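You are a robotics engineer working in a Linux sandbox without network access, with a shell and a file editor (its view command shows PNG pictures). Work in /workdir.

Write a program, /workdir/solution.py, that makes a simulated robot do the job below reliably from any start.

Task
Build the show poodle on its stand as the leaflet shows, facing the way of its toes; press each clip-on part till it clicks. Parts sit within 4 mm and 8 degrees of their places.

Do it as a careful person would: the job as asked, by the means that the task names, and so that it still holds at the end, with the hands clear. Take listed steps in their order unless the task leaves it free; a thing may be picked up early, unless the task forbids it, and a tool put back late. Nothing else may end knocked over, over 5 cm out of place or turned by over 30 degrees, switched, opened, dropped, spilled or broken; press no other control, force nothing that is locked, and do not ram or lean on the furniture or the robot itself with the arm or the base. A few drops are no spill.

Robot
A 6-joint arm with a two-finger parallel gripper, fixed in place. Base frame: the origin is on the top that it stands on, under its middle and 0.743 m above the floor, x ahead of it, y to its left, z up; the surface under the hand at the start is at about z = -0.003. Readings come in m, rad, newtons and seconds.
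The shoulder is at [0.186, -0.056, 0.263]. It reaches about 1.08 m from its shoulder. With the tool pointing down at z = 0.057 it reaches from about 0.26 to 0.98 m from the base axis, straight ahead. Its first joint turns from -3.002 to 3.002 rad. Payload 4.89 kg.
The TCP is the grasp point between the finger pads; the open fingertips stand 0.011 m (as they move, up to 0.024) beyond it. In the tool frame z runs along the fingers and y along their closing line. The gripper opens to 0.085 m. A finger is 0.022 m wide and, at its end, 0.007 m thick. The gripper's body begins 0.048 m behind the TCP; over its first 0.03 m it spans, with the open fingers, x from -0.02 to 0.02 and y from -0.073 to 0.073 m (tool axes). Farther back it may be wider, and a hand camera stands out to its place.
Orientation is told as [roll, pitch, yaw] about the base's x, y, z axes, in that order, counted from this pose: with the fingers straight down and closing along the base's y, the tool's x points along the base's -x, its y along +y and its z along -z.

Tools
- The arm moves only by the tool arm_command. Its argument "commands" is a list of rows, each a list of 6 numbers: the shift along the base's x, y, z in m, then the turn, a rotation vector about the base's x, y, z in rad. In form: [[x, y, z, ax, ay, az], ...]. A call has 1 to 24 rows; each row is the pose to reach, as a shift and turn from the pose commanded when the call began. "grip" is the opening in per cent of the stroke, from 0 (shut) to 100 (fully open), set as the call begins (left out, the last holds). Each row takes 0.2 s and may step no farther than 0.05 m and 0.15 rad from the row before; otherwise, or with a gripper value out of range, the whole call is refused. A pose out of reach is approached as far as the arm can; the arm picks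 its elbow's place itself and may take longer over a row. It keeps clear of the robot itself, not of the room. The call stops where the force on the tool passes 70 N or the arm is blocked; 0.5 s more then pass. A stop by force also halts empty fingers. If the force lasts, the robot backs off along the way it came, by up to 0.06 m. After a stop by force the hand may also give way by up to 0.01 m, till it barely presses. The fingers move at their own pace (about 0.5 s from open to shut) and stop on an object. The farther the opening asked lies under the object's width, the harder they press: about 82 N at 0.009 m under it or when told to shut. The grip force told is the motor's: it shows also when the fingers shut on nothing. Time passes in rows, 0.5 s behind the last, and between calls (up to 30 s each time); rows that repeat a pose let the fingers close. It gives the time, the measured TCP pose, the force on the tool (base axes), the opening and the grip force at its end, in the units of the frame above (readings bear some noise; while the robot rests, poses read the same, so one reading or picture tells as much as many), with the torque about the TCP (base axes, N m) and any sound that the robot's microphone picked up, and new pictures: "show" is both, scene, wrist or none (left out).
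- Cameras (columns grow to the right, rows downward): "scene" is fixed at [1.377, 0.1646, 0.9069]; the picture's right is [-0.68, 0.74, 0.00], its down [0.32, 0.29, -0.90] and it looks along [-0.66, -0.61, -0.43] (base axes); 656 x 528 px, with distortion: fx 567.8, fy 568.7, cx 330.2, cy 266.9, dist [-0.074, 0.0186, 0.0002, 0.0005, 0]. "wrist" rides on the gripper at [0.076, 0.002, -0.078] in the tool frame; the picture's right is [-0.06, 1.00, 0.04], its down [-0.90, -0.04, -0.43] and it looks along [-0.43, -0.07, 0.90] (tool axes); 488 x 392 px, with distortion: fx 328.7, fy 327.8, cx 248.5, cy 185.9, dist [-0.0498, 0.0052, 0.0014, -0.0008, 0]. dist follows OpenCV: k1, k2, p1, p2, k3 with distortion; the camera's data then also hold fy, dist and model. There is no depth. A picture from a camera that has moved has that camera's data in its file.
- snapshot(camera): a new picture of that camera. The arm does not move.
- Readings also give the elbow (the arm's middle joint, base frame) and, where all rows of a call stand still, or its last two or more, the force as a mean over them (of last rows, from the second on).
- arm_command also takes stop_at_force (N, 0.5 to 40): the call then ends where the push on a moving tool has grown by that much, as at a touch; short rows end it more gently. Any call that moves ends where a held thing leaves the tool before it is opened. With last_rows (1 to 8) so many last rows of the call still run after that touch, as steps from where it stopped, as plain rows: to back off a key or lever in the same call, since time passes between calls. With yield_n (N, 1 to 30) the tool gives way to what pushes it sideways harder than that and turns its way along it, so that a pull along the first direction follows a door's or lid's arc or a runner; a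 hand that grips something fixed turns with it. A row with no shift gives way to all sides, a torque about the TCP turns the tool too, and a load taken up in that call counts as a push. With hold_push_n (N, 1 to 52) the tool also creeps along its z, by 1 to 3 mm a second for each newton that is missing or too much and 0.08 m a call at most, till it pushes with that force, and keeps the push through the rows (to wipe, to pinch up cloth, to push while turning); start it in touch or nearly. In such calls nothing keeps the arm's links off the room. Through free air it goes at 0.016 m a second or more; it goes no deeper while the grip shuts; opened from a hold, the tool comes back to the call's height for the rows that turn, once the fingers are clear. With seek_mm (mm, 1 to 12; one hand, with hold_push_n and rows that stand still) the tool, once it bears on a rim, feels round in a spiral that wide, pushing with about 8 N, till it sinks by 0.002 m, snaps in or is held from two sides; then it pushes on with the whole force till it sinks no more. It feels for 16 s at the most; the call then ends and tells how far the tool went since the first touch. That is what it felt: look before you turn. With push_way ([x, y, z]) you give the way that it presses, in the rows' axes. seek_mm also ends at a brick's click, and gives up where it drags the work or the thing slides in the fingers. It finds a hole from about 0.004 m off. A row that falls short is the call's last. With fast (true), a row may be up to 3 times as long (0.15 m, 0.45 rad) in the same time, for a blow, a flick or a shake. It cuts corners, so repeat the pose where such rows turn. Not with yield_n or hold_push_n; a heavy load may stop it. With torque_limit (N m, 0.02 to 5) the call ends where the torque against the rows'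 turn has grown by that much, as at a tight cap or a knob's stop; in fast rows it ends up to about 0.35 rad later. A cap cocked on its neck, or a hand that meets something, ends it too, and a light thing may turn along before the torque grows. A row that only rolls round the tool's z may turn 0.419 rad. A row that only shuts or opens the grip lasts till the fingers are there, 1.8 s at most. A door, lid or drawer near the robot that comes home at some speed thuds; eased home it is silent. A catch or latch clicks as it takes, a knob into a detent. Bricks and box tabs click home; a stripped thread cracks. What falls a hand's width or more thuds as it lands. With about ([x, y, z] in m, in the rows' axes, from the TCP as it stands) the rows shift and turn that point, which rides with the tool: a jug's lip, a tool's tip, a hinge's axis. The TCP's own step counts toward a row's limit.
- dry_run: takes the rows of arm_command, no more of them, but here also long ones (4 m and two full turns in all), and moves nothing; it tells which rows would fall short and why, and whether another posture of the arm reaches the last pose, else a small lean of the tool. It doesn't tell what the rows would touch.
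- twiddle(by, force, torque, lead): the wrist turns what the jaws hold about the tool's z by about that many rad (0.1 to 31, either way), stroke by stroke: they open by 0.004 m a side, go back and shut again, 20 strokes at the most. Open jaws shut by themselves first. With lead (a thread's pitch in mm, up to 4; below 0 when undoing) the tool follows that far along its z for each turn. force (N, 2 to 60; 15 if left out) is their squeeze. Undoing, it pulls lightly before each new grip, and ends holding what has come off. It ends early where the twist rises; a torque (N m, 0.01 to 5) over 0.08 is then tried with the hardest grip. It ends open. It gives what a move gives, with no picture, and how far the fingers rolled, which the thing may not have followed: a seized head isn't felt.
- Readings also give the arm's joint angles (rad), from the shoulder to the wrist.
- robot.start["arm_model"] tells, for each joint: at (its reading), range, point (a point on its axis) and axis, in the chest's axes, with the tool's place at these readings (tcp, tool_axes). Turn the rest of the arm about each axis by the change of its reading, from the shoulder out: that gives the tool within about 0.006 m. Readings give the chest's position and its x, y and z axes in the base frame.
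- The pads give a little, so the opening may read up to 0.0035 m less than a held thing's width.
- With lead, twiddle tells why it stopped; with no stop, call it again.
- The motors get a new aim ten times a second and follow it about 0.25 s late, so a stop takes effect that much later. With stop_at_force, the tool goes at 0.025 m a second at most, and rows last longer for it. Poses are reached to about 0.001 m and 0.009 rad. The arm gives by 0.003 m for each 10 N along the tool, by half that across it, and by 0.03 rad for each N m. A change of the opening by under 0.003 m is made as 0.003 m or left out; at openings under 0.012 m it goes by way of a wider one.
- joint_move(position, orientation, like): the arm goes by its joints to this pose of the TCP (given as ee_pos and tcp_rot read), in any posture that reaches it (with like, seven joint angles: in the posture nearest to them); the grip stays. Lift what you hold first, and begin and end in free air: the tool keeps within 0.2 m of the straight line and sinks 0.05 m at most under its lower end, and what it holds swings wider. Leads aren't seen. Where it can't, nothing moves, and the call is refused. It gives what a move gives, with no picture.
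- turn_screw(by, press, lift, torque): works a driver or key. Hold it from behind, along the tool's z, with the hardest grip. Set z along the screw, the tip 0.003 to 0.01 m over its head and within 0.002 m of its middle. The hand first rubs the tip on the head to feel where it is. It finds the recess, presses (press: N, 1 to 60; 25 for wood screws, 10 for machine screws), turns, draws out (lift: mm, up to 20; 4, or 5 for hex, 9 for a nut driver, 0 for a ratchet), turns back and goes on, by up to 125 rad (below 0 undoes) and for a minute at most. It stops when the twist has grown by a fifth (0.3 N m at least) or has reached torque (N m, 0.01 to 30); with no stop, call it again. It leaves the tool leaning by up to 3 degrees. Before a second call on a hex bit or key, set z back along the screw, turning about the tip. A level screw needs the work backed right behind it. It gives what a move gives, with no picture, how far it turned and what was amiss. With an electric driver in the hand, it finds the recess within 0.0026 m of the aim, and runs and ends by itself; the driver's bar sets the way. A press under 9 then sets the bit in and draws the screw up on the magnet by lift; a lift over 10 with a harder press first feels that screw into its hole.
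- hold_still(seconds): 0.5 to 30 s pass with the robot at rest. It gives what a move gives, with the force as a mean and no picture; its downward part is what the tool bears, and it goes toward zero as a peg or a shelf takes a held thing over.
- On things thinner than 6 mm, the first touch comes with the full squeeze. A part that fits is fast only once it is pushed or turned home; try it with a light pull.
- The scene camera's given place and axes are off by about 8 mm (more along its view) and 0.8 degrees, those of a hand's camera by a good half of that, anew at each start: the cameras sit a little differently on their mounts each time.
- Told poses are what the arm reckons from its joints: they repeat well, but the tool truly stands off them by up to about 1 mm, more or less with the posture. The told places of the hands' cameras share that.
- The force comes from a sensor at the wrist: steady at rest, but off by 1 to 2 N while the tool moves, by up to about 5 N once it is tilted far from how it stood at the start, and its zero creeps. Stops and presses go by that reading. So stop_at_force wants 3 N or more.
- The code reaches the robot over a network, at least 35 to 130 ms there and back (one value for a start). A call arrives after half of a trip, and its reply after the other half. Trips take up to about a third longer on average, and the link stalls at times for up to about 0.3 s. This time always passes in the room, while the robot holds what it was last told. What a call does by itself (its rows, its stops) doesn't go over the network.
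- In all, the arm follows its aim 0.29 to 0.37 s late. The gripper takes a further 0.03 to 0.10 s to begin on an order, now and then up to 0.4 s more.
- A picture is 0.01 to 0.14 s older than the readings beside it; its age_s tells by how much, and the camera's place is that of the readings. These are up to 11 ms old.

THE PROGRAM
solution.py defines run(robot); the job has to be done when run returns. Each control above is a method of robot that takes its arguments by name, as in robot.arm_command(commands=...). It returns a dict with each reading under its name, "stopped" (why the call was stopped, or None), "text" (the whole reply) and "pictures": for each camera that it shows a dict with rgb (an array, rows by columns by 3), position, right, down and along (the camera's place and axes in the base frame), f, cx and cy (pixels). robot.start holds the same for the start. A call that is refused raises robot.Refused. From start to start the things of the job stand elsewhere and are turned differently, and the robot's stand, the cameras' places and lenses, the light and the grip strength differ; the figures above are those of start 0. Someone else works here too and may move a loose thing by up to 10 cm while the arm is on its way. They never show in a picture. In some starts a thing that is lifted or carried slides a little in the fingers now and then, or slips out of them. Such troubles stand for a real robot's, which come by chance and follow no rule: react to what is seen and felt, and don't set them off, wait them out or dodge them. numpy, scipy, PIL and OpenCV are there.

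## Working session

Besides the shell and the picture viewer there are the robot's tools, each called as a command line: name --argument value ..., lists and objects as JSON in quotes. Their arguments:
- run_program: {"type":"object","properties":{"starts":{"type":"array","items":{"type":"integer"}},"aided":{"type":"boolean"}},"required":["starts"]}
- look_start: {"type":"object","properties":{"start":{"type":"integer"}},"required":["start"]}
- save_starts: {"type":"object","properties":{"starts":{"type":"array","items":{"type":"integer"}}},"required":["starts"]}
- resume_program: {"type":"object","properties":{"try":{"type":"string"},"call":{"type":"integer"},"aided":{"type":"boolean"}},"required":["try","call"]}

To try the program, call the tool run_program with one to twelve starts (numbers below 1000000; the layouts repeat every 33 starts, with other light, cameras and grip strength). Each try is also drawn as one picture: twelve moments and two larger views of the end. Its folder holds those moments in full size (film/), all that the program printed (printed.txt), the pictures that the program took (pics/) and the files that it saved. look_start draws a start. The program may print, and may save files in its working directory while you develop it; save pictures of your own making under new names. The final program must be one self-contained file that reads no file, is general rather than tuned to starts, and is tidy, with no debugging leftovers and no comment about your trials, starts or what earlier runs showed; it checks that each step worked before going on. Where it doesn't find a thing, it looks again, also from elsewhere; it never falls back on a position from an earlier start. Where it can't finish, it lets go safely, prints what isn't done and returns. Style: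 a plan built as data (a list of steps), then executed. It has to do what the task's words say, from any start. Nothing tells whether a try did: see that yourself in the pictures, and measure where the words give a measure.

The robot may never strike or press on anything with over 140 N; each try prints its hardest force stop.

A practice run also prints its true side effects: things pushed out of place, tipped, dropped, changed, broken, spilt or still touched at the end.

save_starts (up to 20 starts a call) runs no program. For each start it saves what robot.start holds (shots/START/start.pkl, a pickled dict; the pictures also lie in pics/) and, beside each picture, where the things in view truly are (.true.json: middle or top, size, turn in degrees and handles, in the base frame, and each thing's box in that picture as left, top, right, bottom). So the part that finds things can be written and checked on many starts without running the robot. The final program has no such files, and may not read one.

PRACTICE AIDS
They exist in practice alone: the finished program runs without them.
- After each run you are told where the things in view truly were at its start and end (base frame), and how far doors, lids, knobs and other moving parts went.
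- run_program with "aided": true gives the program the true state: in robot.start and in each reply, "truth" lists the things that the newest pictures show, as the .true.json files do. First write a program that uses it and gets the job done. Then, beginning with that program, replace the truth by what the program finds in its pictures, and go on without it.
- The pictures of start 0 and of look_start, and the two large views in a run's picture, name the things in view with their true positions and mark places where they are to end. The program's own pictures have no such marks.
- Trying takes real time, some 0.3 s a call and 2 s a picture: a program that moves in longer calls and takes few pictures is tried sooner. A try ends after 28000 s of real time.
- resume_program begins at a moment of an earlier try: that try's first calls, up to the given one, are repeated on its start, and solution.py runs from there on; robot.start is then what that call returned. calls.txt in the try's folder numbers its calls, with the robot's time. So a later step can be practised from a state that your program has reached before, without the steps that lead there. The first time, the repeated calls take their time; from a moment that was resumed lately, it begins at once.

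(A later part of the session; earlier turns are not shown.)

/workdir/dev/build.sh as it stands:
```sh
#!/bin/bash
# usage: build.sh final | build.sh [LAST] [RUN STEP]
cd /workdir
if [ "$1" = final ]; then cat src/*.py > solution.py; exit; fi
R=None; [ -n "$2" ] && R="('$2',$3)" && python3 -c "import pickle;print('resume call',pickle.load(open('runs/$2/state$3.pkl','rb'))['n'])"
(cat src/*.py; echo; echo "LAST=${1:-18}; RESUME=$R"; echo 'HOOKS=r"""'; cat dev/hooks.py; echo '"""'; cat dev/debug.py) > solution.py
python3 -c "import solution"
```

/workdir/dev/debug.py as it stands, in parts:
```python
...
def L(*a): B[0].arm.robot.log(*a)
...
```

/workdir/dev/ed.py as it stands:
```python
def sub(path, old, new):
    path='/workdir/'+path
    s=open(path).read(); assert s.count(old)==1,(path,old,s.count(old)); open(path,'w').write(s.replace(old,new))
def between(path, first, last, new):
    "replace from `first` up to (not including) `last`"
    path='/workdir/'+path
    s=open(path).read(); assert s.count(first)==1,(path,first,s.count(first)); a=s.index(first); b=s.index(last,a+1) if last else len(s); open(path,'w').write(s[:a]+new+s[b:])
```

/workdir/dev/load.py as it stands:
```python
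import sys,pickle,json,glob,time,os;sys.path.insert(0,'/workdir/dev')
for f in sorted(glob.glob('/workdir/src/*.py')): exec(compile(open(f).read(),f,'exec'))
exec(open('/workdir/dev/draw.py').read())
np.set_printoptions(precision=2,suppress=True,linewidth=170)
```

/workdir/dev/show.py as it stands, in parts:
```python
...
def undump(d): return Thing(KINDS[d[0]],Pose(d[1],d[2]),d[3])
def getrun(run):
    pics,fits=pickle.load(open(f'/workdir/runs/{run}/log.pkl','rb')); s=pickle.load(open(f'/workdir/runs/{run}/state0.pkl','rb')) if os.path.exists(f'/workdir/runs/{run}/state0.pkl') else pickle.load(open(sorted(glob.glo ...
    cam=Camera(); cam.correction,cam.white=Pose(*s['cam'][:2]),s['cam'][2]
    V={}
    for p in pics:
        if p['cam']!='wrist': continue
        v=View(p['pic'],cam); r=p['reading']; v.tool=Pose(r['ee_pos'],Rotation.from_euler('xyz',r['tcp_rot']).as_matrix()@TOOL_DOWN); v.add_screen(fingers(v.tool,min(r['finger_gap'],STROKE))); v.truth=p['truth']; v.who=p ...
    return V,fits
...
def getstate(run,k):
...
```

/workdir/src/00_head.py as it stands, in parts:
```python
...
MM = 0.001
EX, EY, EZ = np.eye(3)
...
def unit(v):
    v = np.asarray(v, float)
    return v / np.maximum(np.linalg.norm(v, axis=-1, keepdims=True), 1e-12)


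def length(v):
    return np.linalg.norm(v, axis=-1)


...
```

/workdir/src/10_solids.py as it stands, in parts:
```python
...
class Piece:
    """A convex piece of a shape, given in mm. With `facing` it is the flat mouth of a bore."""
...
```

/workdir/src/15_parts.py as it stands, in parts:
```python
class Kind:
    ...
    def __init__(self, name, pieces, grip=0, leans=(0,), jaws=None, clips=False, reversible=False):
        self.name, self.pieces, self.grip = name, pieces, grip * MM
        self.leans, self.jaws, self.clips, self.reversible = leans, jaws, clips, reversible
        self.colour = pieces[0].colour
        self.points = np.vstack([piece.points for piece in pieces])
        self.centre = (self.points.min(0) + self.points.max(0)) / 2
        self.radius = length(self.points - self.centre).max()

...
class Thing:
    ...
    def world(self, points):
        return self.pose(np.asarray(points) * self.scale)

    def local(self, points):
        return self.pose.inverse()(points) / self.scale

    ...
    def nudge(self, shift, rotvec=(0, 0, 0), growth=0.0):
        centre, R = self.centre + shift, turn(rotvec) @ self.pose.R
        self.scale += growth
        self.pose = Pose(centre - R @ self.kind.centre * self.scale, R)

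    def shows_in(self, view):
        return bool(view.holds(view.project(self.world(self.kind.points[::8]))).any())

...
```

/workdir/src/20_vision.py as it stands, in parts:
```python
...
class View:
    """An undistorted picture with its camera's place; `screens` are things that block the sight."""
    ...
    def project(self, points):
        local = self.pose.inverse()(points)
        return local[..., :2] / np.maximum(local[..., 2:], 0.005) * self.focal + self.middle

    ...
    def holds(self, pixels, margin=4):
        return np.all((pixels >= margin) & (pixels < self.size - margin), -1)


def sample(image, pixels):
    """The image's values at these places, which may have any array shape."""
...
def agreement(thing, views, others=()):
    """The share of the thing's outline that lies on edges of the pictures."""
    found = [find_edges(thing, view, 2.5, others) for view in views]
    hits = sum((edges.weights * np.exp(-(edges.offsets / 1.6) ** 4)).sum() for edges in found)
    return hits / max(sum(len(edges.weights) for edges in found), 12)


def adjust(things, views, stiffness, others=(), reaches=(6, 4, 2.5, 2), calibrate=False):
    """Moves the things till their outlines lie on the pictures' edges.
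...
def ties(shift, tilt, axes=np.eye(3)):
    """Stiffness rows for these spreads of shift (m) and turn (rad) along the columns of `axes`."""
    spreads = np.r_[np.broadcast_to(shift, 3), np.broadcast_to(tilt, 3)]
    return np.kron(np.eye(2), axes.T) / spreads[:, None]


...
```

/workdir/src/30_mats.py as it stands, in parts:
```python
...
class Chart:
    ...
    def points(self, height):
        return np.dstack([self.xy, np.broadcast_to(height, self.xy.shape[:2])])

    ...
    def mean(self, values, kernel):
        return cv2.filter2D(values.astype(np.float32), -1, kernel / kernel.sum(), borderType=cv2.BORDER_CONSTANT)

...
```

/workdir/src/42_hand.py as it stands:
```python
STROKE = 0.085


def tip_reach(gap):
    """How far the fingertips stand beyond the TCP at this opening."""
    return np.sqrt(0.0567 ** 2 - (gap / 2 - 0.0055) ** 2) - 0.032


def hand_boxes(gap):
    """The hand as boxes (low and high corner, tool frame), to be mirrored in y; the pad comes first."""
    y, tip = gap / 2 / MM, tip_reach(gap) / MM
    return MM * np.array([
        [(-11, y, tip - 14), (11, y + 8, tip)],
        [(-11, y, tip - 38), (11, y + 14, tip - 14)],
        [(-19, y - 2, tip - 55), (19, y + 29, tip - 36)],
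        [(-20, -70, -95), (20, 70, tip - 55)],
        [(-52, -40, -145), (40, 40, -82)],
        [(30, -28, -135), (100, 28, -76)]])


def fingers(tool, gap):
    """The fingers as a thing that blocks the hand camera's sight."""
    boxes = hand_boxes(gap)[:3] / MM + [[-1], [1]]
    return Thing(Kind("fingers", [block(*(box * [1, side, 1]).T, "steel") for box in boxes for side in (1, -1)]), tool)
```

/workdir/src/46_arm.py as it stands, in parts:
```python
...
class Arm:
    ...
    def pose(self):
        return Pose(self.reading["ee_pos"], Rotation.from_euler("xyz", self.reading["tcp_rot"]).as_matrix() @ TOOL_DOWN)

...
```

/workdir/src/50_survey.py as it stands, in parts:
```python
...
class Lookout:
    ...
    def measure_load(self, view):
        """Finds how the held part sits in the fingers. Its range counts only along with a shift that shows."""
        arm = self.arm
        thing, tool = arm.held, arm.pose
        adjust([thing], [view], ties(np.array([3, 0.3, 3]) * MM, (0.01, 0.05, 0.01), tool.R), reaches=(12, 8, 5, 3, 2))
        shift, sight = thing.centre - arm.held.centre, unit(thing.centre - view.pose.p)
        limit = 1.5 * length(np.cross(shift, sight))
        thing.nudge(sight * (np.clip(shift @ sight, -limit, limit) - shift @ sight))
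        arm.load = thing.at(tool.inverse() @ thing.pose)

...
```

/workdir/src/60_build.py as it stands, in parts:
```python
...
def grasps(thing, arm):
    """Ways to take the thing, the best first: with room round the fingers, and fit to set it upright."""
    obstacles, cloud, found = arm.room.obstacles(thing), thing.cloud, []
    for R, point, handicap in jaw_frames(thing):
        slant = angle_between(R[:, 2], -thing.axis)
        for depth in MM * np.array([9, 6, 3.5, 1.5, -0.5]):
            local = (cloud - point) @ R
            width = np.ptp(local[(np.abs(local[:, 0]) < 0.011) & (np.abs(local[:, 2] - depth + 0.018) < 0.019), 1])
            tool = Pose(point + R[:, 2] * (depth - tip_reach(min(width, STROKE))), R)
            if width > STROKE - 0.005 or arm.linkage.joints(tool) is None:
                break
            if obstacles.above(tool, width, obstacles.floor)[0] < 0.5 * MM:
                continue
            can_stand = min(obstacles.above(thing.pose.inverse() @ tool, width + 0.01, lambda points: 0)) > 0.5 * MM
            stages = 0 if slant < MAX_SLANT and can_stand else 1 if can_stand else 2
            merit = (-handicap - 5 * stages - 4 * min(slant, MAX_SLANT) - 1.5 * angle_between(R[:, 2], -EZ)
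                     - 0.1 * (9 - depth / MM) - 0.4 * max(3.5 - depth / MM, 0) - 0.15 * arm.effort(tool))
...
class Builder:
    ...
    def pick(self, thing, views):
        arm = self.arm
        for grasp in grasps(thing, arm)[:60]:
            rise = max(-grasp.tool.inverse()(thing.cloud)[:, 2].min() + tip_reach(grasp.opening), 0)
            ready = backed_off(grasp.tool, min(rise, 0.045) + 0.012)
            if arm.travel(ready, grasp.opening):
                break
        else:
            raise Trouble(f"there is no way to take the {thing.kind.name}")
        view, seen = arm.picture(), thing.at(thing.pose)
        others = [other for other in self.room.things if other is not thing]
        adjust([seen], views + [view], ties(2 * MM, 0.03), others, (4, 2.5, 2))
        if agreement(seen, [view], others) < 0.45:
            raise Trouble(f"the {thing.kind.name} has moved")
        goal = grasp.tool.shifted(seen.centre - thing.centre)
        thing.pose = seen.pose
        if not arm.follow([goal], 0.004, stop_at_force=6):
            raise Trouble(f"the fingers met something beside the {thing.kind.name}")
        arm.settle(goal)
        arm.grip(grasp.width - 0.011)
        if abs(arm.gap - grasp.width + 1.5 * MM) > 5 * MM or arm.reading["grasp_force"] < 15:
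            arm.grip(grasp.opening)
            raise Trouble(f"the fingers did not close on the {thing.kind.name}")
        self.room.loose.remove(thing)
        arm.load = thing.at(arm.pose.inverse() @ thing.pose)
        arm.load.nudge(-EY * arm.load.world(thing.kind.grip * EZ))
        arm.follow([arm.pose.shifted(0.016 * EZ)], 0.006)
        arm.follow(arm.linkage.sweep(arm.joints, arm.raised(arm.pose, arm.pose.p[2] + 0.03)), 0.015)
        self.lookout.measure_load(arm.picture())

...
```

```bash
cd /workdir && awk '/STEP 7 /,/STEP 8/' runs/010_start0/trace.txt | grep -v "  #" | cut -c1-150;  awk '/STEP 8 /,/TROUBLE/' runs/010_start0/trace.txt | grep -v " pic \|100.0}" | cut -c1-160; grep "   f " runs/010_start0/trace.txt | tail -5
```

```text
STEP 7 foreleg call 463 t 0 cpu 1
 measure foreleg [  92.5 -748.9    6.5] moved [-0.3  0.4 -0.6] tilt 88 err [-0.5  0.1 -0.5] truetilt 88 like 0.96 views 2
 grasps 46 ['w69.4 o85.0 m-8.0 tilt12 slant90'] cpu 1.6
 load d [-0.4 -0.5  1.2] base d [-0.4 -0.5  1. ] rot [-0.3 -2.3 -0.1] slant 89.5 agree 0.35 err [ -3.4 -11.4  -2.2] truetilt 88
 set_down
 load d [-0.8 -0.5  0.6] base d [-0.7 -0.5  0.5] rot [-0.2  0.2 -0.2] slant 89.7 agree 0.42 err [ -2.  -10.6  -3. ] truetilt 87
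 let_go
 measure foreleg [ 233.7 -704.6   14.3] moved [ 2.3 10.2  0.6] tilt 88 err [-0.3 -0.6  0.3] truetilt 88 like 0.98 views 2
 grasps 41 ['w20.2 o36.2 m-0.5 tilt12 slant76'] cpu 0.9
 load d [-0.5  0.5  0.5] base d [-0.7  1.  -0.1] rot [-0.2 -1.1 -0.8] slant 76.7 agree 0.94 err [ 0.4 -0.6 -0.8] truetilt 88
 set_down
 load d [-0.2 -0.2  1.2] base d [-0.2 -0.2  1.2] rot [ 0.   0.1 -0. ] slant 76.6 agree 0.97 err [-1.5  0.1 -0.8] truetilt 1
 home [ 412.6 -497.3   49.8]
 let_go
 measure foreleg [ 393.1 -505.9   32.3] moved [0.7 0.2 1.2] tilt 0 err [0.1 0.1 0.3] truetilt 0 like 0.99 views 2
 grasps 364 ['w20.4 o36.4 m7.9 tilt0 slant0'] cpu 4.7
 load d [-0.7 -0.1  0.2] base d [-0.1 -0.7  0.2] rot [1.  0.9 0. ] slant 1.0 agree 0.84 err [-0.4  0.  -0.2] truetilt 1
 fit
 load d [-0.   0.1  0.3] base d [ 0.4 -0.1  0.3] rot [ 0.2  0.6 -0. ] slant 1.5 agree 0.77 err [-0.9 -0.8 -0.4] truetilt 1
 model d [-0.1 -0.3 -0. ] yaw 0.01 agree 0.90 True err [-0.4 -0.4  1.8] truetilt 0
 home [ 273.6 -553.7  116.2]
 load d [-0.2 -0.1  0.1] base d [-0.3 -0.1  0.1] rot [ 0.  -0.3 -0. ] slant 1.3 agree 0.77 err [-0.5 -0.9 -1.1] truetilt 2
 model d [-0.2  0.1  0. ] yaw 0.00 agree 0.89 True err [-0.6 -0.3  1.8] truetilt 0
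 home [ 273.4 -553.6  116.3]
 let_go
STEP 8 body call 553 t 896 cpu 15
STEP 8 body call 553 t 896 cpu 15
 measure body [ 347.8 -786.6   55.8] moved [-0.2 -0.4 -0.1] tilt 4 err [-0.2 -0.6  0.8] truetilt 4 like 0.93 views 2
 grasps 41 ['w47.9 o63.9 m7.8 tilt4 slant0'] cpu 0.7
  #561 t910 12 [ 66.5 -32.  -62.3] {'grip': 75.2} -> [ 350.1 -786.4  105.2] F [-0.5, -0.5, -0.3] gap 64.5/0 
  #563 t914 16 [ -3.5   0.1 -57.2] {'stop_at_force': 6} -> [ 347.1 -786.5   47.9] F [-0.4, -0.4, -0.5] gap 64.5/0 
  #564 t915 2 [-0.5  0.2  0.1]  -> [ 346.3 -785.6   48. ] F [-0.1, -0.6, -0.2] gap 64.5/0 
  #565 t916 2 [ 0.3 -0.7  0. ]  -> [ 346.9 -786.3   47.9] F [-0.3, -0.5, 0.5] gap 64.5/0 
  #566 t917 2 [-0.3 -0.   0.1]  -> [ 346.9 -786.4   47.9] F [-0.6, -0.1, -0.1] gap 64.5/0 
  #567 t919 3 [0. 0. 0.] {'grip': 43.4} -> [ 347.  -786.4   48.4] F [0.1, -0.3, 1.8] gap 48.0/70 
  #568 t921 4 [ 0.  0. 16.]  -> [ 346.3 -786.7   63.7] F [0.0, -0.4, -1.6] gap 48.0/69 
  #569 t922 3 [-0. -0. 30.]  -> [ 346.1 -786.5   94. ] F [0.2, -0.5, -1.4] gap 48.0/69 
 load d [-0.2 -0.   0.9] base d [-1.  -0.1  0.9] rot [ 0.  -0.8  0. ] slant 0.9 agree 0.72 err [ 0.3  0.7 -0.7] truetilt 4
 fit
  #572 t927 20 [-81.8 285.2  91.5]  -> [ 264.8 -501.6  185.5] F [-0.4, -0.9, -1.2] gap 48.0/70 
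 load d [0.2 0.  0.2] base d [-0.4 -0.1  0.2] rot [ 0.1 -0.6 -0. ] slant 1.5 agree 0.69 err [ 0.2 -0.1 -0.3] truetilt 1
 model d [ 0.3 -0.1  0. ] yaw -0.08 agree 0.99 True err [-0.3 -0.4  1.8] truetilt 0
 home [ 264.6 -501.4  159. ]
  #574 t929 3 [ -0.2   0.2 -10.8]  -> [ 264.8 -501.7  174.7] F [-0.3, 0.0, -0.6] gap 48.0/70 
  #575 t930 2 [-0.2  0.3 -0. ]  -> [ 263.8 -501.   174.6] F [-0.6, -0.6, -0.8] gap 48.0/69 
  #576 t931 2 [ 0.8 -0.4  0.1]  -> [ 264.5 -501.6  175.4] F [-0.1, -0.2, -0.8] gap 48.0/69 
 load d [-0.1  0.3  0.2] base d [-0.1  0.6  0.2] rot [-0.3  0.   0. ] slant 1.3 agree 0.71 err [ 0.2  0.9 -0.6] truetilt 2
 model d [0.2 0.3 0. ] yaw 0.20 agree 1.00 True err [-0.1 -0.   1.8] truetilt 0
 home [ 264.5 -501.2  159.2]
  #578 t932 2 [-0.   0.4 -1.5]  -> [ 265.3 -501.1  173. ] F [-0.1, -0.2, -0.1] gap 48.0/69 
  #579 t934 2 [-0.8 -0.1  0.9]  -> [ 264.5 -500.9  174.2] F [-0.7, -0.1, -1.0] gap 48.0/69 
  #580 t935 2 [-0.  -0.3 -0.3]  -> [ 264.6 -500.9  174. ] F [-0.4, -0.2, -0.6] gap 48.0/70 
  #581 t937 9 [ -0.1  -0.3 -11.1] {'stop_at_force': 6} -> [ 264.4 -502.1  163.4] F [2.1, -3.5, 0.2] gap 48.0/70 
  #582 t938 2 [ 0.4 -0.5  0.3]  -> [ 264.5 -502.3  163.3] F [0.5, -1.4, -0.2] gap 48.0/69 
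  #583 t940 2 [ 0.   0.  -2.1] {'stop_at_force': 12} -> [ 264.7 -502.5  160.8] F [-0.1, -1.0, -0.7] gap 48.0/69 
  #584 t941 2 [ 0.  -0.1 -2.7]  -> [ 264.7 -502.5  160. ] F [-0.2, 0.0, 2.5] gap 48.0/70 
  #585 t942 2 [ 0.   0.  -2.7]  -> [ 264.7 -502.4  159.2] F [-0.7, 2.0, 8.3] gap 48.0/69 
  #586 t943 2 [-0.   0.3 -2.7]  -> [ 264.5 -502.5  158.7] F [1.2, 3.4, 12.6] gap 48.0/70 
  #587 t944 2 [ 0.2  0.5 -2.7]  -> [ 264.7 -502.4  158.6] F [0.2, 2.5, 18.1] gap 48.0/70 
  #588 t945 2 [ 0.1  0.4 -2.7]  -> [ 264.7 -502.5  158.6] F [-0.3, 4.7, 26.4] gap 48.0/70 
  #589 t946 2 [ 0.   0.7 -2.7]  -> [ 264.8 -502.5  158.6] F [-0.6, 6.0, 31.4] gap 48.0/71 
  #590 t948 2 [-0.   0.9 -2.7]  -> [ 264.8 -502.5  158.5] F [-0.8, 3.9, 37.5] gap 48.0/70 
  #591 t949 2 [-0.1  0.6 -2.7]  -> [ 264.8 -502.5  158.5] F [0.6, 4.6, 44.5] gap 48.0/70 
  #592 t950 2 [ 0.1  0.7 -2.7]  -> [ 264.8 -502.4  158.4] F [-1.9, 4.4, 48.5] gap 48.0/71 
  #593 t951 2 [-0.2  0.7 -2.2]  -> [ 264.7 -502.4  158.4] F [-0.5, 4.4, 55.5] gap 48.0/71 
  #594 t953 4 [-0.   0.7 21.3]  -> [ 265.  -500.7  158.7] F [1.8, -12.2, 1.2] gap 48.0/70 
  #595 t954 2 [ 0.3 -1.8  0.7]  -> [ 265.1 -501.1  158.6] F [0.5, -6.5, 2.2] gap 48.0/69 
  #596 t955 2 [ 0.1 -0.9  1.1]  -> [ 264.9 -501.3  158.8] F [0.0, -3.7, 1.2] gap 48.0/70 
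  #597 t956 2 [ 0.1 -0.5  0.7]  -> [ 264.9 -501.4  159. ] F [0.2, -4.7, -0.9] gap 48.0/69 
 let_go
  #598 t958 3 [0. 0. 0.] {'grip': 70.6} -> [ 264.9 -501.4  158.9] F [-0.5, -0.1, -0.1] gap 60.0/0 
  #599 t960 7 [ 0.  -0.8 50. ]  -> [ 265.1 -500.6  208.3] F [-0.3, -0.1, -0.4] gap 60.0/0 
STEP 9 neck call 599 t 960 cpu 17
 measure neck [ 394.8 -321.4   24. ] moved [-0.1  0.7 -0.1] tilt 0 err [-0.2 -0.4  0. ] truetilt 0 like 0.98 views 2
 grasps 379 ['w20.3 o36.3 m7.9 tilt0 slant0'] cpu 4.7
  #608 t979 9 [-12.   19.1 -12.4] {'grip': 42.8} -> [ 394.7 -322.    78.5] F [-0.2, -0.5, 0.0] gap 36.5/0 
  #610 t982 10 [  0.1   0.4 -35.2] {'stop_at_force': 6} -> [ 394.4 -321.6   43.4] F [-0.3, -0.7, -0.3] gap 36.5/0 
  #611 t984 3 [0. 0. 0.] {'grip': 11.0} -> [ 394.4 -321.6   43.5] F [-0.3, -0.2, 0.4] gap 19.2/75 
  #612 t985 4 [ 0.  0. 16.]  -> [ 394.4 -321.2   59.4] F [-0.5, -0.1, -0.9] gap 19.2/75 
  #613 t987 4 [-0.  0. 30.]  -> [ 394.5 -321.5   89.7] F [0.1, -0.6, -1.2] gap 19.2/75 
 load d [-0.2  0.3  0.5] base d [0.5 0.3 0.5] rot [-0.2  2.   0. ] slant 1.5 agree 0.75 err [-0.3  0.2 -1.3] truetilt 0
 fit
  #616 t992 17 [-105.2 -227.8  183.9]  -> [ 289.7 -549.4  273.6] F [-0.1, -0.2, -0.6] gap 19.2/75 
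 load d [-0.6  0.   0.2] base d [-0.7 -0.   0.2] rot [ 0.1 -0.4  0. ] slant 1.2 agree 0.67 err [-0.2 -0.  -1.5] truetilt 2
 model d [-0.2 -0.4  0. ] yaw -0.10 agree 0.89 True err [-0.2 -0.4  1.8] truetilt 0
 home [ 289.4 -550.   204.7]
  #618 t993 3 [ -0.3  -0.6 -10.8]  -> [ 289.3 -549.3  262.7] F [-0.1, -0.6, 0.2] gap 19.2/76 
  #619 t994 2 [ 0.1 -0.7  0.1]  -> [ 289.3 -550.7  262.7] F [0.0, -0.7, -0.2] gap 19.2/75 
  #620 t995 2 [0.1 0.7 0.1]  -> [ 289.6 -549.5  262.6] F [-0.3, -0.5, -0.1] gap 19.2/75 
 load d [-0.1 -0.1  0.6] base d [ 0.  -0.1  0.6] rot [0.1 0.2 0. ] slant 1.4 agree 0.71 err [-0.3 -0.1 -2.1] truetilt 2
 model d [ 0.2  0.1 -0. ] yaw -0.02 agree 0.88 True err [-0.1 -0.3  1.8] truetilt 0
 home [ 289.7 -550.   205.3]
  #622 t997 2 [ 0.1 -0.5 -0.2]  -> [ 288.9 -550.3  262.4] F [0.3, -0.4, -0.4] gap 19.2/75 
  #623 t998 2 [0.8 0.3 0. ]  -> [ 290.3 -550.3  262.3] F [0.0, -0.3, -0.7] gap 19.2/75 
  #624 t999 2 [-0.6  0.3  0.1]  -> [ 290.  -549.4  262.3] F [-0.1, -0.4, -0.6] gap 19.2/75 
  #625 t1002 9 [ -0.3  -0.6 -10.9] {'stop_at_force': 6} -> [ 288.9 -550.1  252.2] F [-0.4, -0.1, 0.1] gap 19.2/75 
  #626 t1006 16 [  0.    0.  -44.9] {'stop_at_force': 12} -> [ 288.8 -550.5  207.2] F [-0.1, -0.1, 0.4] gap 19.2/75 
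  #627 t1007 2 [ 0.   0.  -1.1]  -> [ 288.6 -550.4  206.3] F [-0.3, -0.2, 0.6] gap 19.2/76 
  #628 t1008 2 [-0.   0.  -1.1]  -> [ 288.7 -550.3  205.4] F [0.0, -0.9, 0.2] gap 19.2/75 
  #629 t1009 2 [ 0.  -0.1 -1.1]  -> [ 288.7 -550.3  204.2] F [-0.3, -0.5, 0.0] gap 19.2/75 
  #630 t1010 2 [-0.  -0.  -1.1]  -> [ 288.8 -550.4  203.2] F [-0.2, -0.2, 2.4] gap 19.2/76 
  #631 t1011 2 [-0.   0.  -1.1]  -> [ 288.8 -550.6  203.2] F [0.0, 0.5, 4.3] gap 19.2/75 
  #632 t1012 2 [0.  0.1 1.9]  -> [ 289.3 -550.1  203.2] F [-0.1, -0.3, -0.1] gap 19.2/74 
 let_go
  #633 t1014 3 [0. 0. 0.] {'grip': 36.7} -> [ 289.3 -550.1  203.2] F [-0.5, -0.4, -0.1] gap 30.7/0 
  #634 t1016 6 [ 0.6 -0.7 50. ]  -> [ 290.3 -551.   253.7] F [-0.1, -0.1, -0.2] gap 30.7/0 
STEP 10 mane ring call 634 t 1016 cpu 23
 measure mane ring [ 439.5 -196.9   15.4] moved [-0.   0.5  0.6] tilt 0 err [0.5 0.1 0.4] truetilt 0 like 0.99 views 2
 grasps 236 ['w53.9 o63.9 m7.6 tilt0 slant0'] cpu 3.3
  #644 t1037 10 [ -5.3 -24.8 -30.3] {'grip': 75.1} -> [ 439.5 -197.1   55.3] F [-0.4, -0.5, 0.4] gap 64.5/0 
  #646 t1039 8 [  0.    0.3 -25.5] {'stop_at_force': 6} -> [ 439.5 -196.3   29.8] F [-0.3, -0.7, 0.3] gap 64.5/0 
  #647 t1040 2 [ 0.  -0.5  0. ]  -> [ 440.1 -196.6   29.8] F [-0.1, -0.6, 0.3] gap 64.5/0 
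  #648 t1042 2 [-0.6 -0.2  0. ]  -> [ 439.2 -197.5   29.9] F [0.5, -0.1, 0.1] gap 64.5/0 
  #649 t1043 2 [ 0.3  0.7 -0.1]  -> [ 439.1 -196.3   29.8] F [0.0, -0.3, -0.2] gap 64.5/0 
  #650 t1044 3 [0. 0. 0.] {'grip': 50.4} -> [ 439.3 -196.4   30.2] F [0.7, -1.4, 1.8] gap 45.2/10 
  #651 t1046 3 [0. 0. 0.] {'grip': 75.1} -> [ 439.3 -196.5   30.2] F [-0.2, -0.9, 0.0] gap 64.5/0 
 TROUBLE the fingers did not close on the mane ring
   f hind leg [-55.  -18.3  60.6] d [-0.2 -0.1  0.1] tilt 0.2 agree 0.81 err [0.1 0.3 0.1] truetilt 0
   f foreleg [55.3 17.8 61.2] d [ 0.  -0.2  0.6] tilt 0.2 agree 0.83 err [0.7 0.3 0.3] truetilt 0
   f foreleg [ 55.4 -18.1  60.5] d [ 0.1  0.1 -0. ] tilt 0.8 agree 0.82 err [ 0.6 -0.6  0.3] truetilt 0
   f body [  0.9   0.2 122.2] d [-0.  -0.9 -0.3] tilt 0.7 agree 0.82 err [-0.8  1.1  0.2] truetilt 0
   f neck [ 58.5  -0.2 179.2] d [ 0.2 -0.5 -0.8] tilt 0.4 agree 0.82 err [-0.1  0.4  0.6] truetilt 0
```

```bash
cd /workdir && awk '/STEP 7 /,/set_down/' runs/010_start0/trace.txt | tail -12 | cut -c1-150; awk '/STEP 10/,/Traceback/' runs/010_start0/trace.txt | grep "measure\|grasps\|grip': [45]" | head -24| cut -c1-150; ls /workdir /workdir/dev /tmp/*.png | head -80
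```

```text
  #471 t770 13 [-21.  -21.5 -45. ] {'grip': 100.0} -> [  98.5 -752.3   39.2] F [-0.9, -0.3, 0.2] gap 85.3/0 
  #472 pic pick
  #473 t772 7 [ -3.5   2.4 -20. ] {'stop_at_force': 6} -> [  95.  -749.4   19.5] F [-0.6, -0.6, 0.3] gap 85.3/0 
  #474 t773 2 [ 0.  -0.5 -0.3]  -> [  95.2 -749.8   18.4] F [-0.2, -1.0, -0.3] gap 85.3/0 
  #475 t774 2 [-0.2 -0.1  0.8]  -> [  94.4 -750.4   19.4] F [-0.3, -0.6, -0.4] gap 85.3/0 
  #476 t775 2 [ 0.6  0.5 -0.2]  -> [  95.  -749.6   19.3] F [-0.7, -0.5, -0.5] gap 85.3/0 
  #477 t777 3 [0. 0. 0.] {'grip': 68.7} -> [  96.  -750.2   19.7] F [-0.8, -0.8, 0.5] gap 68.8/79 
  #478 t778 4 [ 0.  0. 16.]  -> [  95.4 -749.6   35.6] F [-0.4, -0.7, -1.0] gap 68.8/80 
  #479 t780 4 [ 0. -0. 30.]  -> [  95.3 -749.6   65.5] F [-0.5, -0.6, -1.3] gap 68.8/80 
  #480 pic pick
 load d [-0.4 -0.5  1.2] base d [-0.4 -0.5  1. ] rot [-0.3 -2.3 -0.1] slant 89.5 agree 0.35 err [ -3.4 -11.4  -2.2] truetilt 88
 set_down
 measure mane ring [ 439.5 -196.9   15.4] moved [-0.   0.5  0.6] tilt 0 err [0.5 0.1 0.4] truetilt 0 like 0.99 views 2
 grasps 236 ['w53.9 o63.9 m7.6 tilt0 slant0'] cpu 3.3
  #650 t1044 3 [0. 0. 0.] {'grip': 50.4} -> [ 439.3 -196.4   30.2] F [0.7, -1.4, 1.8] gap 45.2/10 
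 measure mane ring [ 439.3 -197.2   15.3] moved [-0.2 -0.4 -0.1] tilt 1 err [ 0.3 -0.2  0.3] truetilt 0 like 0.98 views 2
 grasps 218 ['w54.2 o64.2 m7.3 tilt1 slant0'] cpu 2.9
  #665 t1068 3 [0. 0. 0.] {'grip': 50.8} -> [ 440.3 -196.6   31. ] F [-0.6, -1.2, 2.5] gap 45.5/13 
 measure mane ring [ 440.1 -197.4   15.4] moved [ 0.7 -0.2  0.1] tilt 0 err [ 0.1 -0.4  0.4] truetilt 0 like 0.98 views 2
 grasps 245 ['w54.2 o64.2 m7.5 tilt0 slant0'] cpu 3.5
  #677 t1091 3 [0. 0. 0.] {'grip': 50.8} -> [ 440.2 -197.8   31. ] F [-0.5, 0.0, 2.3] gap 45.2/12 
 measure mane ring [ 440.4 -197.4   15.2] moved [ 0.5  0.1 -0.1] tilt 1 err [ 0.4 -0.4  0.2] truetilt 0 like 0.99 views 2
 grasps 213 ['w54.2 o70.2 m7.4 tilt1 slant0'] cpu 3.1
  #693 t1116 3 [0. 0. 0.] {'grip': 50.8} -> [ 440.5 -197.9   33.1] F [-0.3, -1.0, 1.7] gap 45.5/12 
 measure mane ring [ 440.9 -197.8   15.3] moved [ 0.5 -0.3 -0. ] tilt 0 err [-0.1  0.2  0.3] truetilt 0 like 0.98 views 2
 grasps 247 ['w54.0 o70.0 m7.3 tilt0 slant0'] cpu 3.4
  #705 t1138 3 [0. 0. 0.] {'grip': 50.6} -> [ 440.8 -197.6   33.1] F [-0.7, 0.2, 2.8] gap 46.5/16 
 measure mane ring [ 440.7 -197.8   15.3] moved [-0.   0.  -0.1] tilt 0 err [-0.3  0.2  0.3] truetilt 0 like 0.99 views 2
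 grasps 230 ['w53.9 o69.9 m7.4 tilt0 slant0'] cpu 3.3
  #718 t1159 3 [0. 0. 0.] {'grip': 50.4} -> [ 440.6 -197.9   32.8] F [-0.7, -0.4, 3.2] gap 45.2/11 
 measure mane ring [ 440.8 -198.    15. ] moved [-0.  -0.2 -0.2] tilt 1 err [-0.2  0.   0. ] truetilt 0 like 0.98 views 2
 grasps 232 ['w54.0 o70.0 m7.2 tilt1 slant0'] cpu 3.6
  #732 t1182 3 [0. 0. 0.] {'grip': 50.6} -> [ 441.  -197.6   32.9] F [0.2, -0.5, 3.5] gap 46.5/17 
 measure mane ring [ 441.2 -198.    15.3] moved [ 0.5 -0.1  0.3] tilt 0 err [0.2 0.  0.3] truetilt 0 like 0.98 views 2
 grasps 236 ['w54.0 o70.0 m7.3 tilt0 slant0'] cpu 3.8
  #747 t1208 3 [0. 0. 0.] {'grip': 50.6} -> [ 441.8 -198.4   33.1] F [-0.8, -1.1, 2.6] gap 46.5/17 
/tmp/a.png
/tmp/b.png
/tmp/c.png

/workdir:
dev
pics
runs
shots
solution.py
src
start0

/workdir/dev:
build.sh
debug.py
draw.py
ed.py
exp_survey.py
fitshape.py
geo.py
hooks.py
lib0.py
load.py
mont.py
show.py
t_find.py
things0.py
tr.py
```

```bash
cd /workdir && ls pics runs; python3 dev/show.py 010_start0 /tmp/a.png 472r 480
```

```text
pics:

runs:
004_start0
005_start0
006_start0
007_start2
007_start25
007_start28
007_start4
007_start7
007_start9
008_start0
009_start0
009_start1
010_start0
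```

View /tmp/a.png

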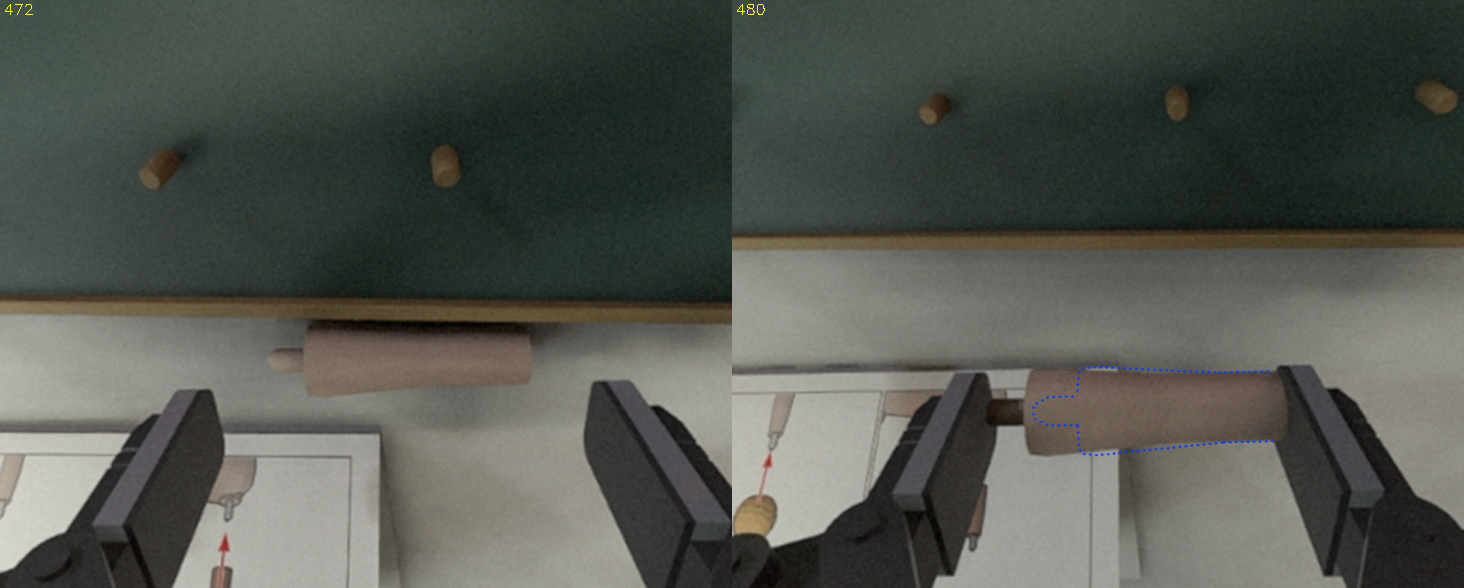

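```bash
cd /workdir && ls runs/004_start0 runs/005_start0 runs/005_start0/pics runs/004_start0/pics | head -120 | tr '\n' ' '; cat > /tmp/l.py <<'EOF'
__name__='x'
exec(open('/workdir/dev/show.py').read())
b=getstate('009_start0',0); L=b.room.leaflet
import glob
cam=b.arm.camera
V=[]
for run in ['004_start0','005_start0','009_start0']:
  for f in sorted(glob.glob(f'/workdir/runs/{run}/pics/*wrist.png')):
    j=f[:-4]+'.json'
    if not os.path.exists(j): continue
    d=json.load(open(j)); d['rgb']=cv2.imread(f)[...,::-1]
    try: V.append((f,View(d,cam)))
    except Exception as e: print(e,d.keys()); break
print(len(V))
P=L.kind.points; top=P[P[:,2].argmax()]; up=unit(np.array([0,top[1]+.005,top[2]]))
xs=np.arange(-.225,.225,.0003); vs=np.arange(.31,0,-.0003)
G=L.pose(xs[None,:,None]*EX+vs[:,None,None]*up)
best=np.zeros(G.shape[:2]);out=np.zeros(G.shape,np.float32)
for f,v in V:
    px=v.project(G); q=v.holds(px)*(px[...,1]<240)/length(G-v.pose.p)
    m=q>best*1.1; out[m]=sample(v.rgb,px)[m]; best[m]=q[m]
cv2.imwrite('/tmp/a.png',(out*1.3).clip(0,255)[...,::-1].astype(np.uint8))
EOF
python3 /tmp/l.py
```

```text
runs/004_start0: calls.txt film film.png log.pkl pics printed.txt solution.py  runs/004_start0/pics: 000_scene.json 000_scene.png 000_wrist.json 000_wrist.png 006_wrist.json 006_wrist.png 009_wrist.json 009_wrist.png 011_wrist.json 011_wrist.png 014_wrist.json 014_wrist.png 016_wrist.json 016_wrist.png  runs/005_start0: calls.txt film film.png log.pkl pics printed.txt solution.py  runs/005_start0/pics: 000_scene.json 000_scene.png 000_wrist.json 000_wrist.png 008_wrist.json 008_wrist.png 014_wrist.json 014_wrist.png 020_wrist.json 020_wrist.png 026_wrist.json 026_wrist.png 032_wrist.json 032_wrist.png 038_wrist.json 038_wrist.png 044_wrist.json 044_wrist.png 050_wrist.json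 050_wrist.png 054_wrist.json 054_wrist.png 060_wrist.json 060_wrist.png 066_wrist.json 066_wrist.png 072_wrist.json 072_wrist.png 078_wrist.json 078_wrist.png 084_wrist.json 084_wrist.png 090_wrist.json 090_wrist.png 094_wrist.json 094_wrist.png 097_wrist.json 097_wrist.png 101_wrist.json 101_wrist.png 104_wrist.json 104_wrist.png 108_wrist.json 108_wrist.png 111_wrist.json 111_wrist.png 115_wrist.json 115_wrist.png 118_wrist.json 118_wrist.png 122_wrist.json 122_wrist.png 125_wrist.json 125_wrist.png 129_wrist.json 129_wrist.png 132_wrist.json 132_wrist.png 136_wrist.json 136_wrist.png 139_wrist.json 139_wrist.png 143_wrist.json 143_wrist.png 146_wrist.json 146_wrist.png 149_wrist.json 149_wrist.png 153_wrist.json 153_wrist.png 156_wrist.json 156_wrist.png 159_wrist.json 159_wrist.png 163_wrist.json 163_wrist.png 166_wrist.json 166_wrist.png 169_wrist.json 169_wrist.png 173_wrist.json 173_wrist.png 143
```

View /tmp/a.png

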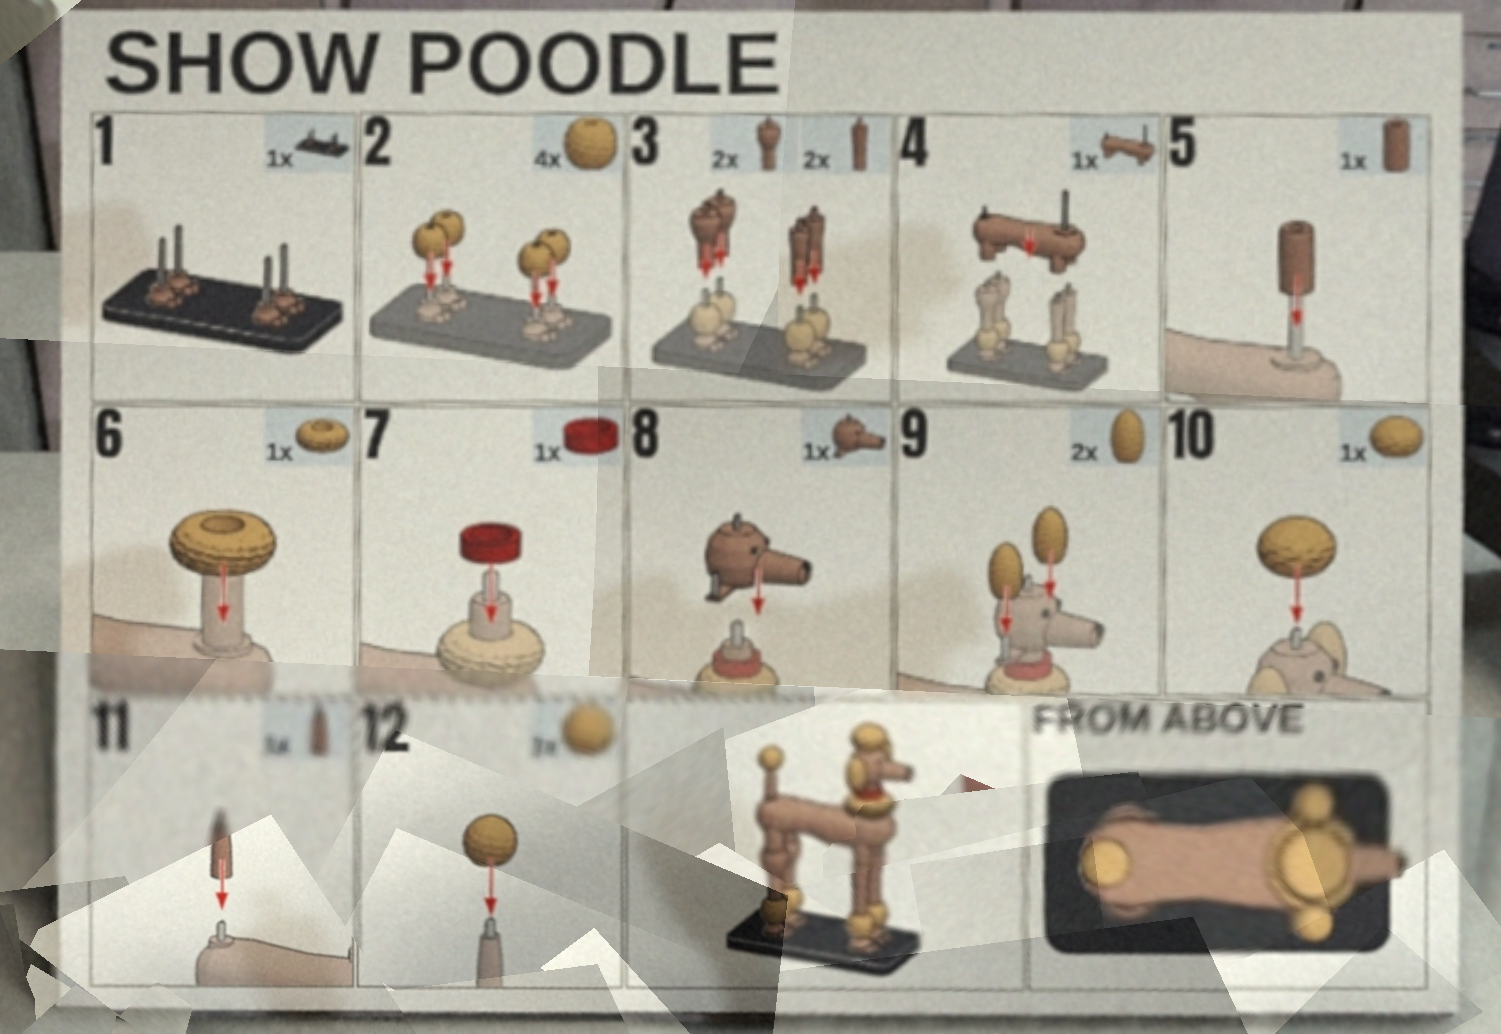

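```bash
cd /workdir && awk '/STEP 0 /,/STEP 4/' runs/009_start0/trace.txt | grep -A9 "stop_at_force': 6} -> .*/[1-9]" | grep -v "let_go\|STEP\|pic\|grip" | cut -c1-140; N=$(awk '/STEP 0 /,/STEP 4/' runs/009_start0/trace.txt | grep -B1 "load d" | grep pic | sed 's/ *#\([0-9]*\).*/\1c/' | sed -n '1p;3p;4p;6p'); python3 dev/show.py 009_start0 /tmp/a.png $N
```

```text
  #81 t151 9 [  0.5   0.7 -10.5] {'stop_at_force': 6} -> [ 257.6 -447.5   94.6] F [-1.3, 0.3, 0.5] gap 26.0/37 
  #82 t155 14 [  0.    0.  -36.2] {'stop_at_force': 12} -> [ 256.9 -447.7   59. ] F [-3.5, -0.4, 2.8] gap 26.0/38 
  #83 t156 2 [-0.5 -0.1  1.2]  -> [ 256.9 -447.7   59. ] F [-3.2, -1.5, 0.2] gap 26.0/37 
  #84 t157 2 [-0.5 -0.3  0.2]  -> [ 256.8 -447.8   60. ] F [-0.5, 0.1, -0.2] gap 26.0/37 
  #85 t158 2 [-0.1 -0.1 -1.1]  -> [ 256.9 -448.1   59.1] F [0.0, 0.0, 0.1] gap 26.0/38 
  #86 t159 2 [ 0.  -0.1 -1.1]  -> [ 256.8 -447.8   57.9] F [-0.2, -0.2, -0.4] gap 26.0/37 
  #87 t160 2 [-0.  -0.1 -1.1]  -> [ 256.9 -447.9   56.9] F [0.2, -0.1, 0.0] gap 26.0/37 
  #88 t162 2 [ 0.  -0.1 -1.1]  -> [ 256.9 -447.8   55.8] F [0.1, 0.0, 0.0] gap 26.0/37 
  #89 t163 2 [ 0.  -0.1 -1.1]  -> [ 256.9 -447.8   55.3] F [0.2, 1.2, 3.3] gap 26.0/37 
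  #90 t164 2 [0.  0.1 1.4]  -> [ 256.9 -447.8   55.4] F [0.3, -0.2, 0.0] gap 26.0/37 
--
  #121 t213 9 [ -0.1   0.4 -10.6] {'stop_at_force': 6} -> [ 224.8 -464.    94.4] F [-0.6, 0.3, 0.4] gap 26.7/47 
  #122 t216 13 [  0.    0.  -35.7] {'stop_at_force': 12} -> [ 224.7 -464.5   58.9] F [-0.6, 1.2, 0.4] gap 26.7/47 
  #123 t218 2 [-0.   0.1 -1.1]  -> [ 224.6 -464.5   57.9] F [-0.6, 0.7, 0.6] gap 26.7/48 
  #124 t219 2 [-0.   0.  -1.1]  -> [ 224.7 -464.4   56.9] F [-0.6, 1.0, 0.5] gap 26.7/48 
  #125 t220 2 [-0.   0.1 -1.1]  -> [ 224.5 -464.4   55.8] F [-0.5, 0.6, 0.2] gap 26.7/47 
  #126 t221 2 [-0.   0.  -1.1]  -> [ 224.5 -464.4   55.8] F [-0.5, 1.2, 3.0] gap 26.7/47 
  #127 t222 2 [-0.   0.1  1.2]  -> [ 224.1 -464.    55.8] F [-0.6, 0.2, 0.9] gap 26.7/48 
  #129 t226 6 [-7.9 -5.8 49. ]  -> [ 216.7 -470.   104.8] F [-0.8, 0.5, -0.4] gap 38.7/0 
--
  #157 t270 8 [  0.9   0.3 -10.4] {'stop_at_force': 6} -> [ 303.7 -538.4   94.5] F [-0.5, 0.4, -0.2] gap 27.2/43 
  #158 t274 14 [  0.    0.  -36.5] {'stop_at_force': 12} -> [ 303.5 -538.5   59.4] F [-3.3, -2.5, 1.8] gap 26.5/43 
  #159 t275 2 [-0.4 -0.5  0.6]  -> [ 303.4 -538.4   59.1] F [-0.7, -0.5, -0.3] gap 27.2/43 
  #160 t276 2 [-0.  -0.2 -1.4]  -> [ 303.5 -538.6   58.1] F [-0.5, -0.1, -0.1] gap 27.2/43 
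  #161 t278 2 [-0.  -0.1 -1.3]  -> [ 303.5 -538.6   56. ] F [-0.5, -0.1, -0.4] gap 27.2/43 
  #162 t279 2 [-0.  -0.1 -1.4]  -> [ 303.5 -538.3   55.1] F [-0.7, 0.3, 0.4] gap 27.2/43 
  #163 t280 2 [-0.  -0.  -1.1]  -> [ 303.6 -538.5   55.1] F [-2.7, 2.7, 3.2] gap 26.7/44 
  #164 t281 2 [-0.3  0.3 -1.1]  -> [ 303.6 -538.5   55.1] F [-1.4, 1.7, 5.2] gap 26.7/44 
  #165 t282 2 [-0.1  0.2  1.9]  -> [ 303.6 -538.6   55.1] F [-1.0, 1.0, 2.5] gap 27.2/43 
--
  #199 t334 9 [ -1.   -0.3 -10.7] {'stop_at_force': 6} -> [ 271.7 -555.9   97.8] F [-0.3, 1.0, 0.2] gap 26.7/40 {'stopped': 'row 9:force'}
  #200 t346 4 [0. 0. 0.] {'hold_push_n': 8, 'seek_mm': 4, 'push_way': [0, 0, -1]} -> [ 271.5 -554.9   55.7] F [1.3, 0.5, 0.4] gap 26.7/40 {'
  #201 t347 2 [ 0.3  0.  -1.1]  -> [ 271.5 -555.    55.7] F [0.5, 1.0, 2.8] gap 26.7/41 
  #202 t348 2 [0.1 0.1 1.2]  -> [ 271.5 -555.    55.7] F [0.0, 0.0, 0.2] gap 26.7/40 
  #204 t351 6 [-0.8 -0.7 50. ]  -> [ 271.  -555.6  105.8] F [-0.6, 0.7, -0.9] gap 38.5/0 
```

View /tmp/a.png

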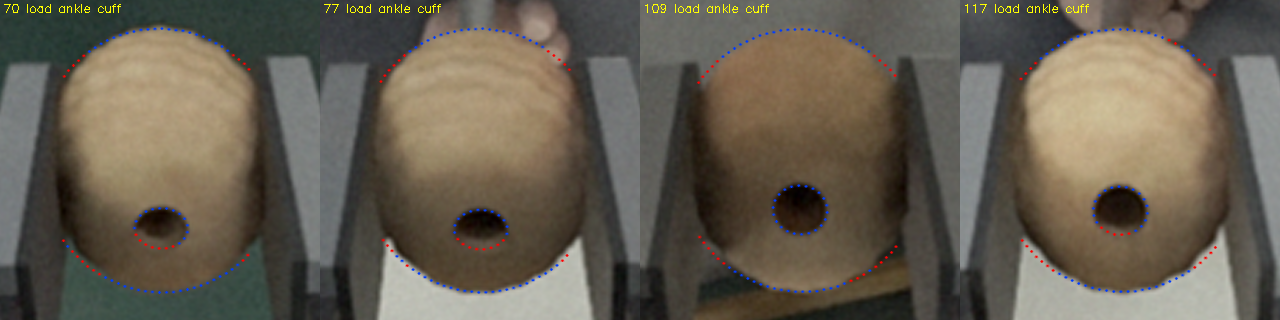

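```bash
cd /workdir && python3 - <<'EOF'
exec(open('dev/ed.py').read())
sub('src/15_parts.py','''    def shows_in(self''','''    def squash(self, way, width):
        """Flattens the outline to this width along `way`, as fingers do to a soft part."""
        way = self.pose.R.T @ way
        loss = max(1 - width / (np.ptp(self.kind.points @ way) * self.scale), 0)
        self.pieces = [Piece((piece.points - loss * np.outer((piece.points - self.kind.centre) @ way, way)) / MM, piece.colour)
                       if piece.facing is None else piece for piece in self.kind.pieces]

    def shows_in(self''')
sub('src/15_parts.py','''        self.colour = pieces[0].colour
''','''        self.colour = pieces[0].colour
        self.soft = self.colour == "yellow"
''')
sub('src/50_survey.py','''        thing, tool = arm.held, arm.pose
''','''        thing, tool = arm.held, arm.pose
        if thing.kind.soft:
            thing.squash(tool.R[:, 1], arm.gap + 1.5 * MM)
''')
sub('src/60_build.py','''        if abs(arm.gap - grasp.width + 1.5 * MM) > 5 * MM or arm.reading["grasp_force"] < 15:''','''        if not -4 < (grasp.width - arm.gap) / MM < (11 if thing.kind.soft else 6) or arm.reading["grasp_force"] < 5:''')
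sub('src/60_build.py','''        arm.load.nudge(-EY * arm.load.world(thing.kind.grip * EZ))
''','''        arm.load.nudge(-EY * np.mean(pinched(arm.load.cloud, tip_reach(arm.gap))))
''')
sub('src/60_build.py','''            local = (cloud - point) @ R
            width = np.ptp(local[(np.abs(local[:, 0]) < 0.011) & (np.abs(local[:, 2] - depth + 0.018) < 0.019), 1])
''','''            width = np.ptp(pinched((cloud - point) @ R, depth))
''')
sub('src/42_hand.py','''def fingers(''','''def pinched(points, tip):
    """Where the pads, which reach to `tip`, meet these points (tool frame) along the closing line."""
    between = points[(np.abs(points[:, 0]) < 0.011) & (np.abs(points[:, 2] - tip + 0.018) < 0.019), 1]
    return between.min(initial=0), between.max(initial=0)


def fingers(''')
EOF
cat > /tmp/t.py <<'EOF'
__name__='x'
exec(open('/workdir/dev/show.py').read())
V,fits=getrun('009_start0')
for extra in (None,0,.001,.002,.003):
  E=[]
  for f in fits:
    if f[1]=='load' and f[2][0]=='ankle cuff':
        v=V[f[0]]; t=undump(f[2]); u=min((u for u in v.truth if 'cuff' in u['name']),key=lambda u:length(t.centre-u['centre']))
        gap=2*np.abs(v.screens[0].kind.pieces[0].points[:,1]).min()+.002
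        if extra is not None: t.squash(v.tool.R[:,1],gap+extra)
        adjust([t],[v],ties(np.array([3,.3,3])*MM,(.01,.05,.01),v.tool.R),reaches=(12,8,5,3,2))
        E.append(np.r_[(t.centre-u['centre'])@v.tool.R*1e3,agreement(t,[v])])
  print(extra,np.mean(E,0),np.std(E,0))
EOF
python3 /tmp/t.py; dev/build.sh 18 010_start0 10; grep -n "^63[2-5] " runs/010_start0/calls.txt; head -3 runs/010_start0/calls.txt
```

```text
None [-1.27  0.14  1.67  0.81] [0.27 0.4  0.41 0.05]
0 [ 1.38  0.14 -1.54  0.75] [0.43 0.35 0.64 0.07]
0.001 [ 0.77  0.15 -0.81  0.85] [0.35 0.36 0.59 0.06]
0.002 [0.1  0.15 0.   0.88] [0.36 0.37 0.61 0.06]
0.003 [-0.52  0.15  0.76  0.88] [0.33 0.38 0.55 0.06]
resume call 634
632:632 1012.5 s arm_command
633:633 1014.0 s arm_command
634:634 1016.0 s arm_command
635:635 1016.4 s dry_run
1 0.1 s snapshot
2 2.3 s arm_command
3 2.4 s dry_run
```

```bash
cd /workdir && sed -i 's/arm.gap + 1.5 \* MM)/arm.gap + 2 * MM)/' src/50_survey.py && dev/build.sh 18 010_start0 10
```

```text
resume call 634
```

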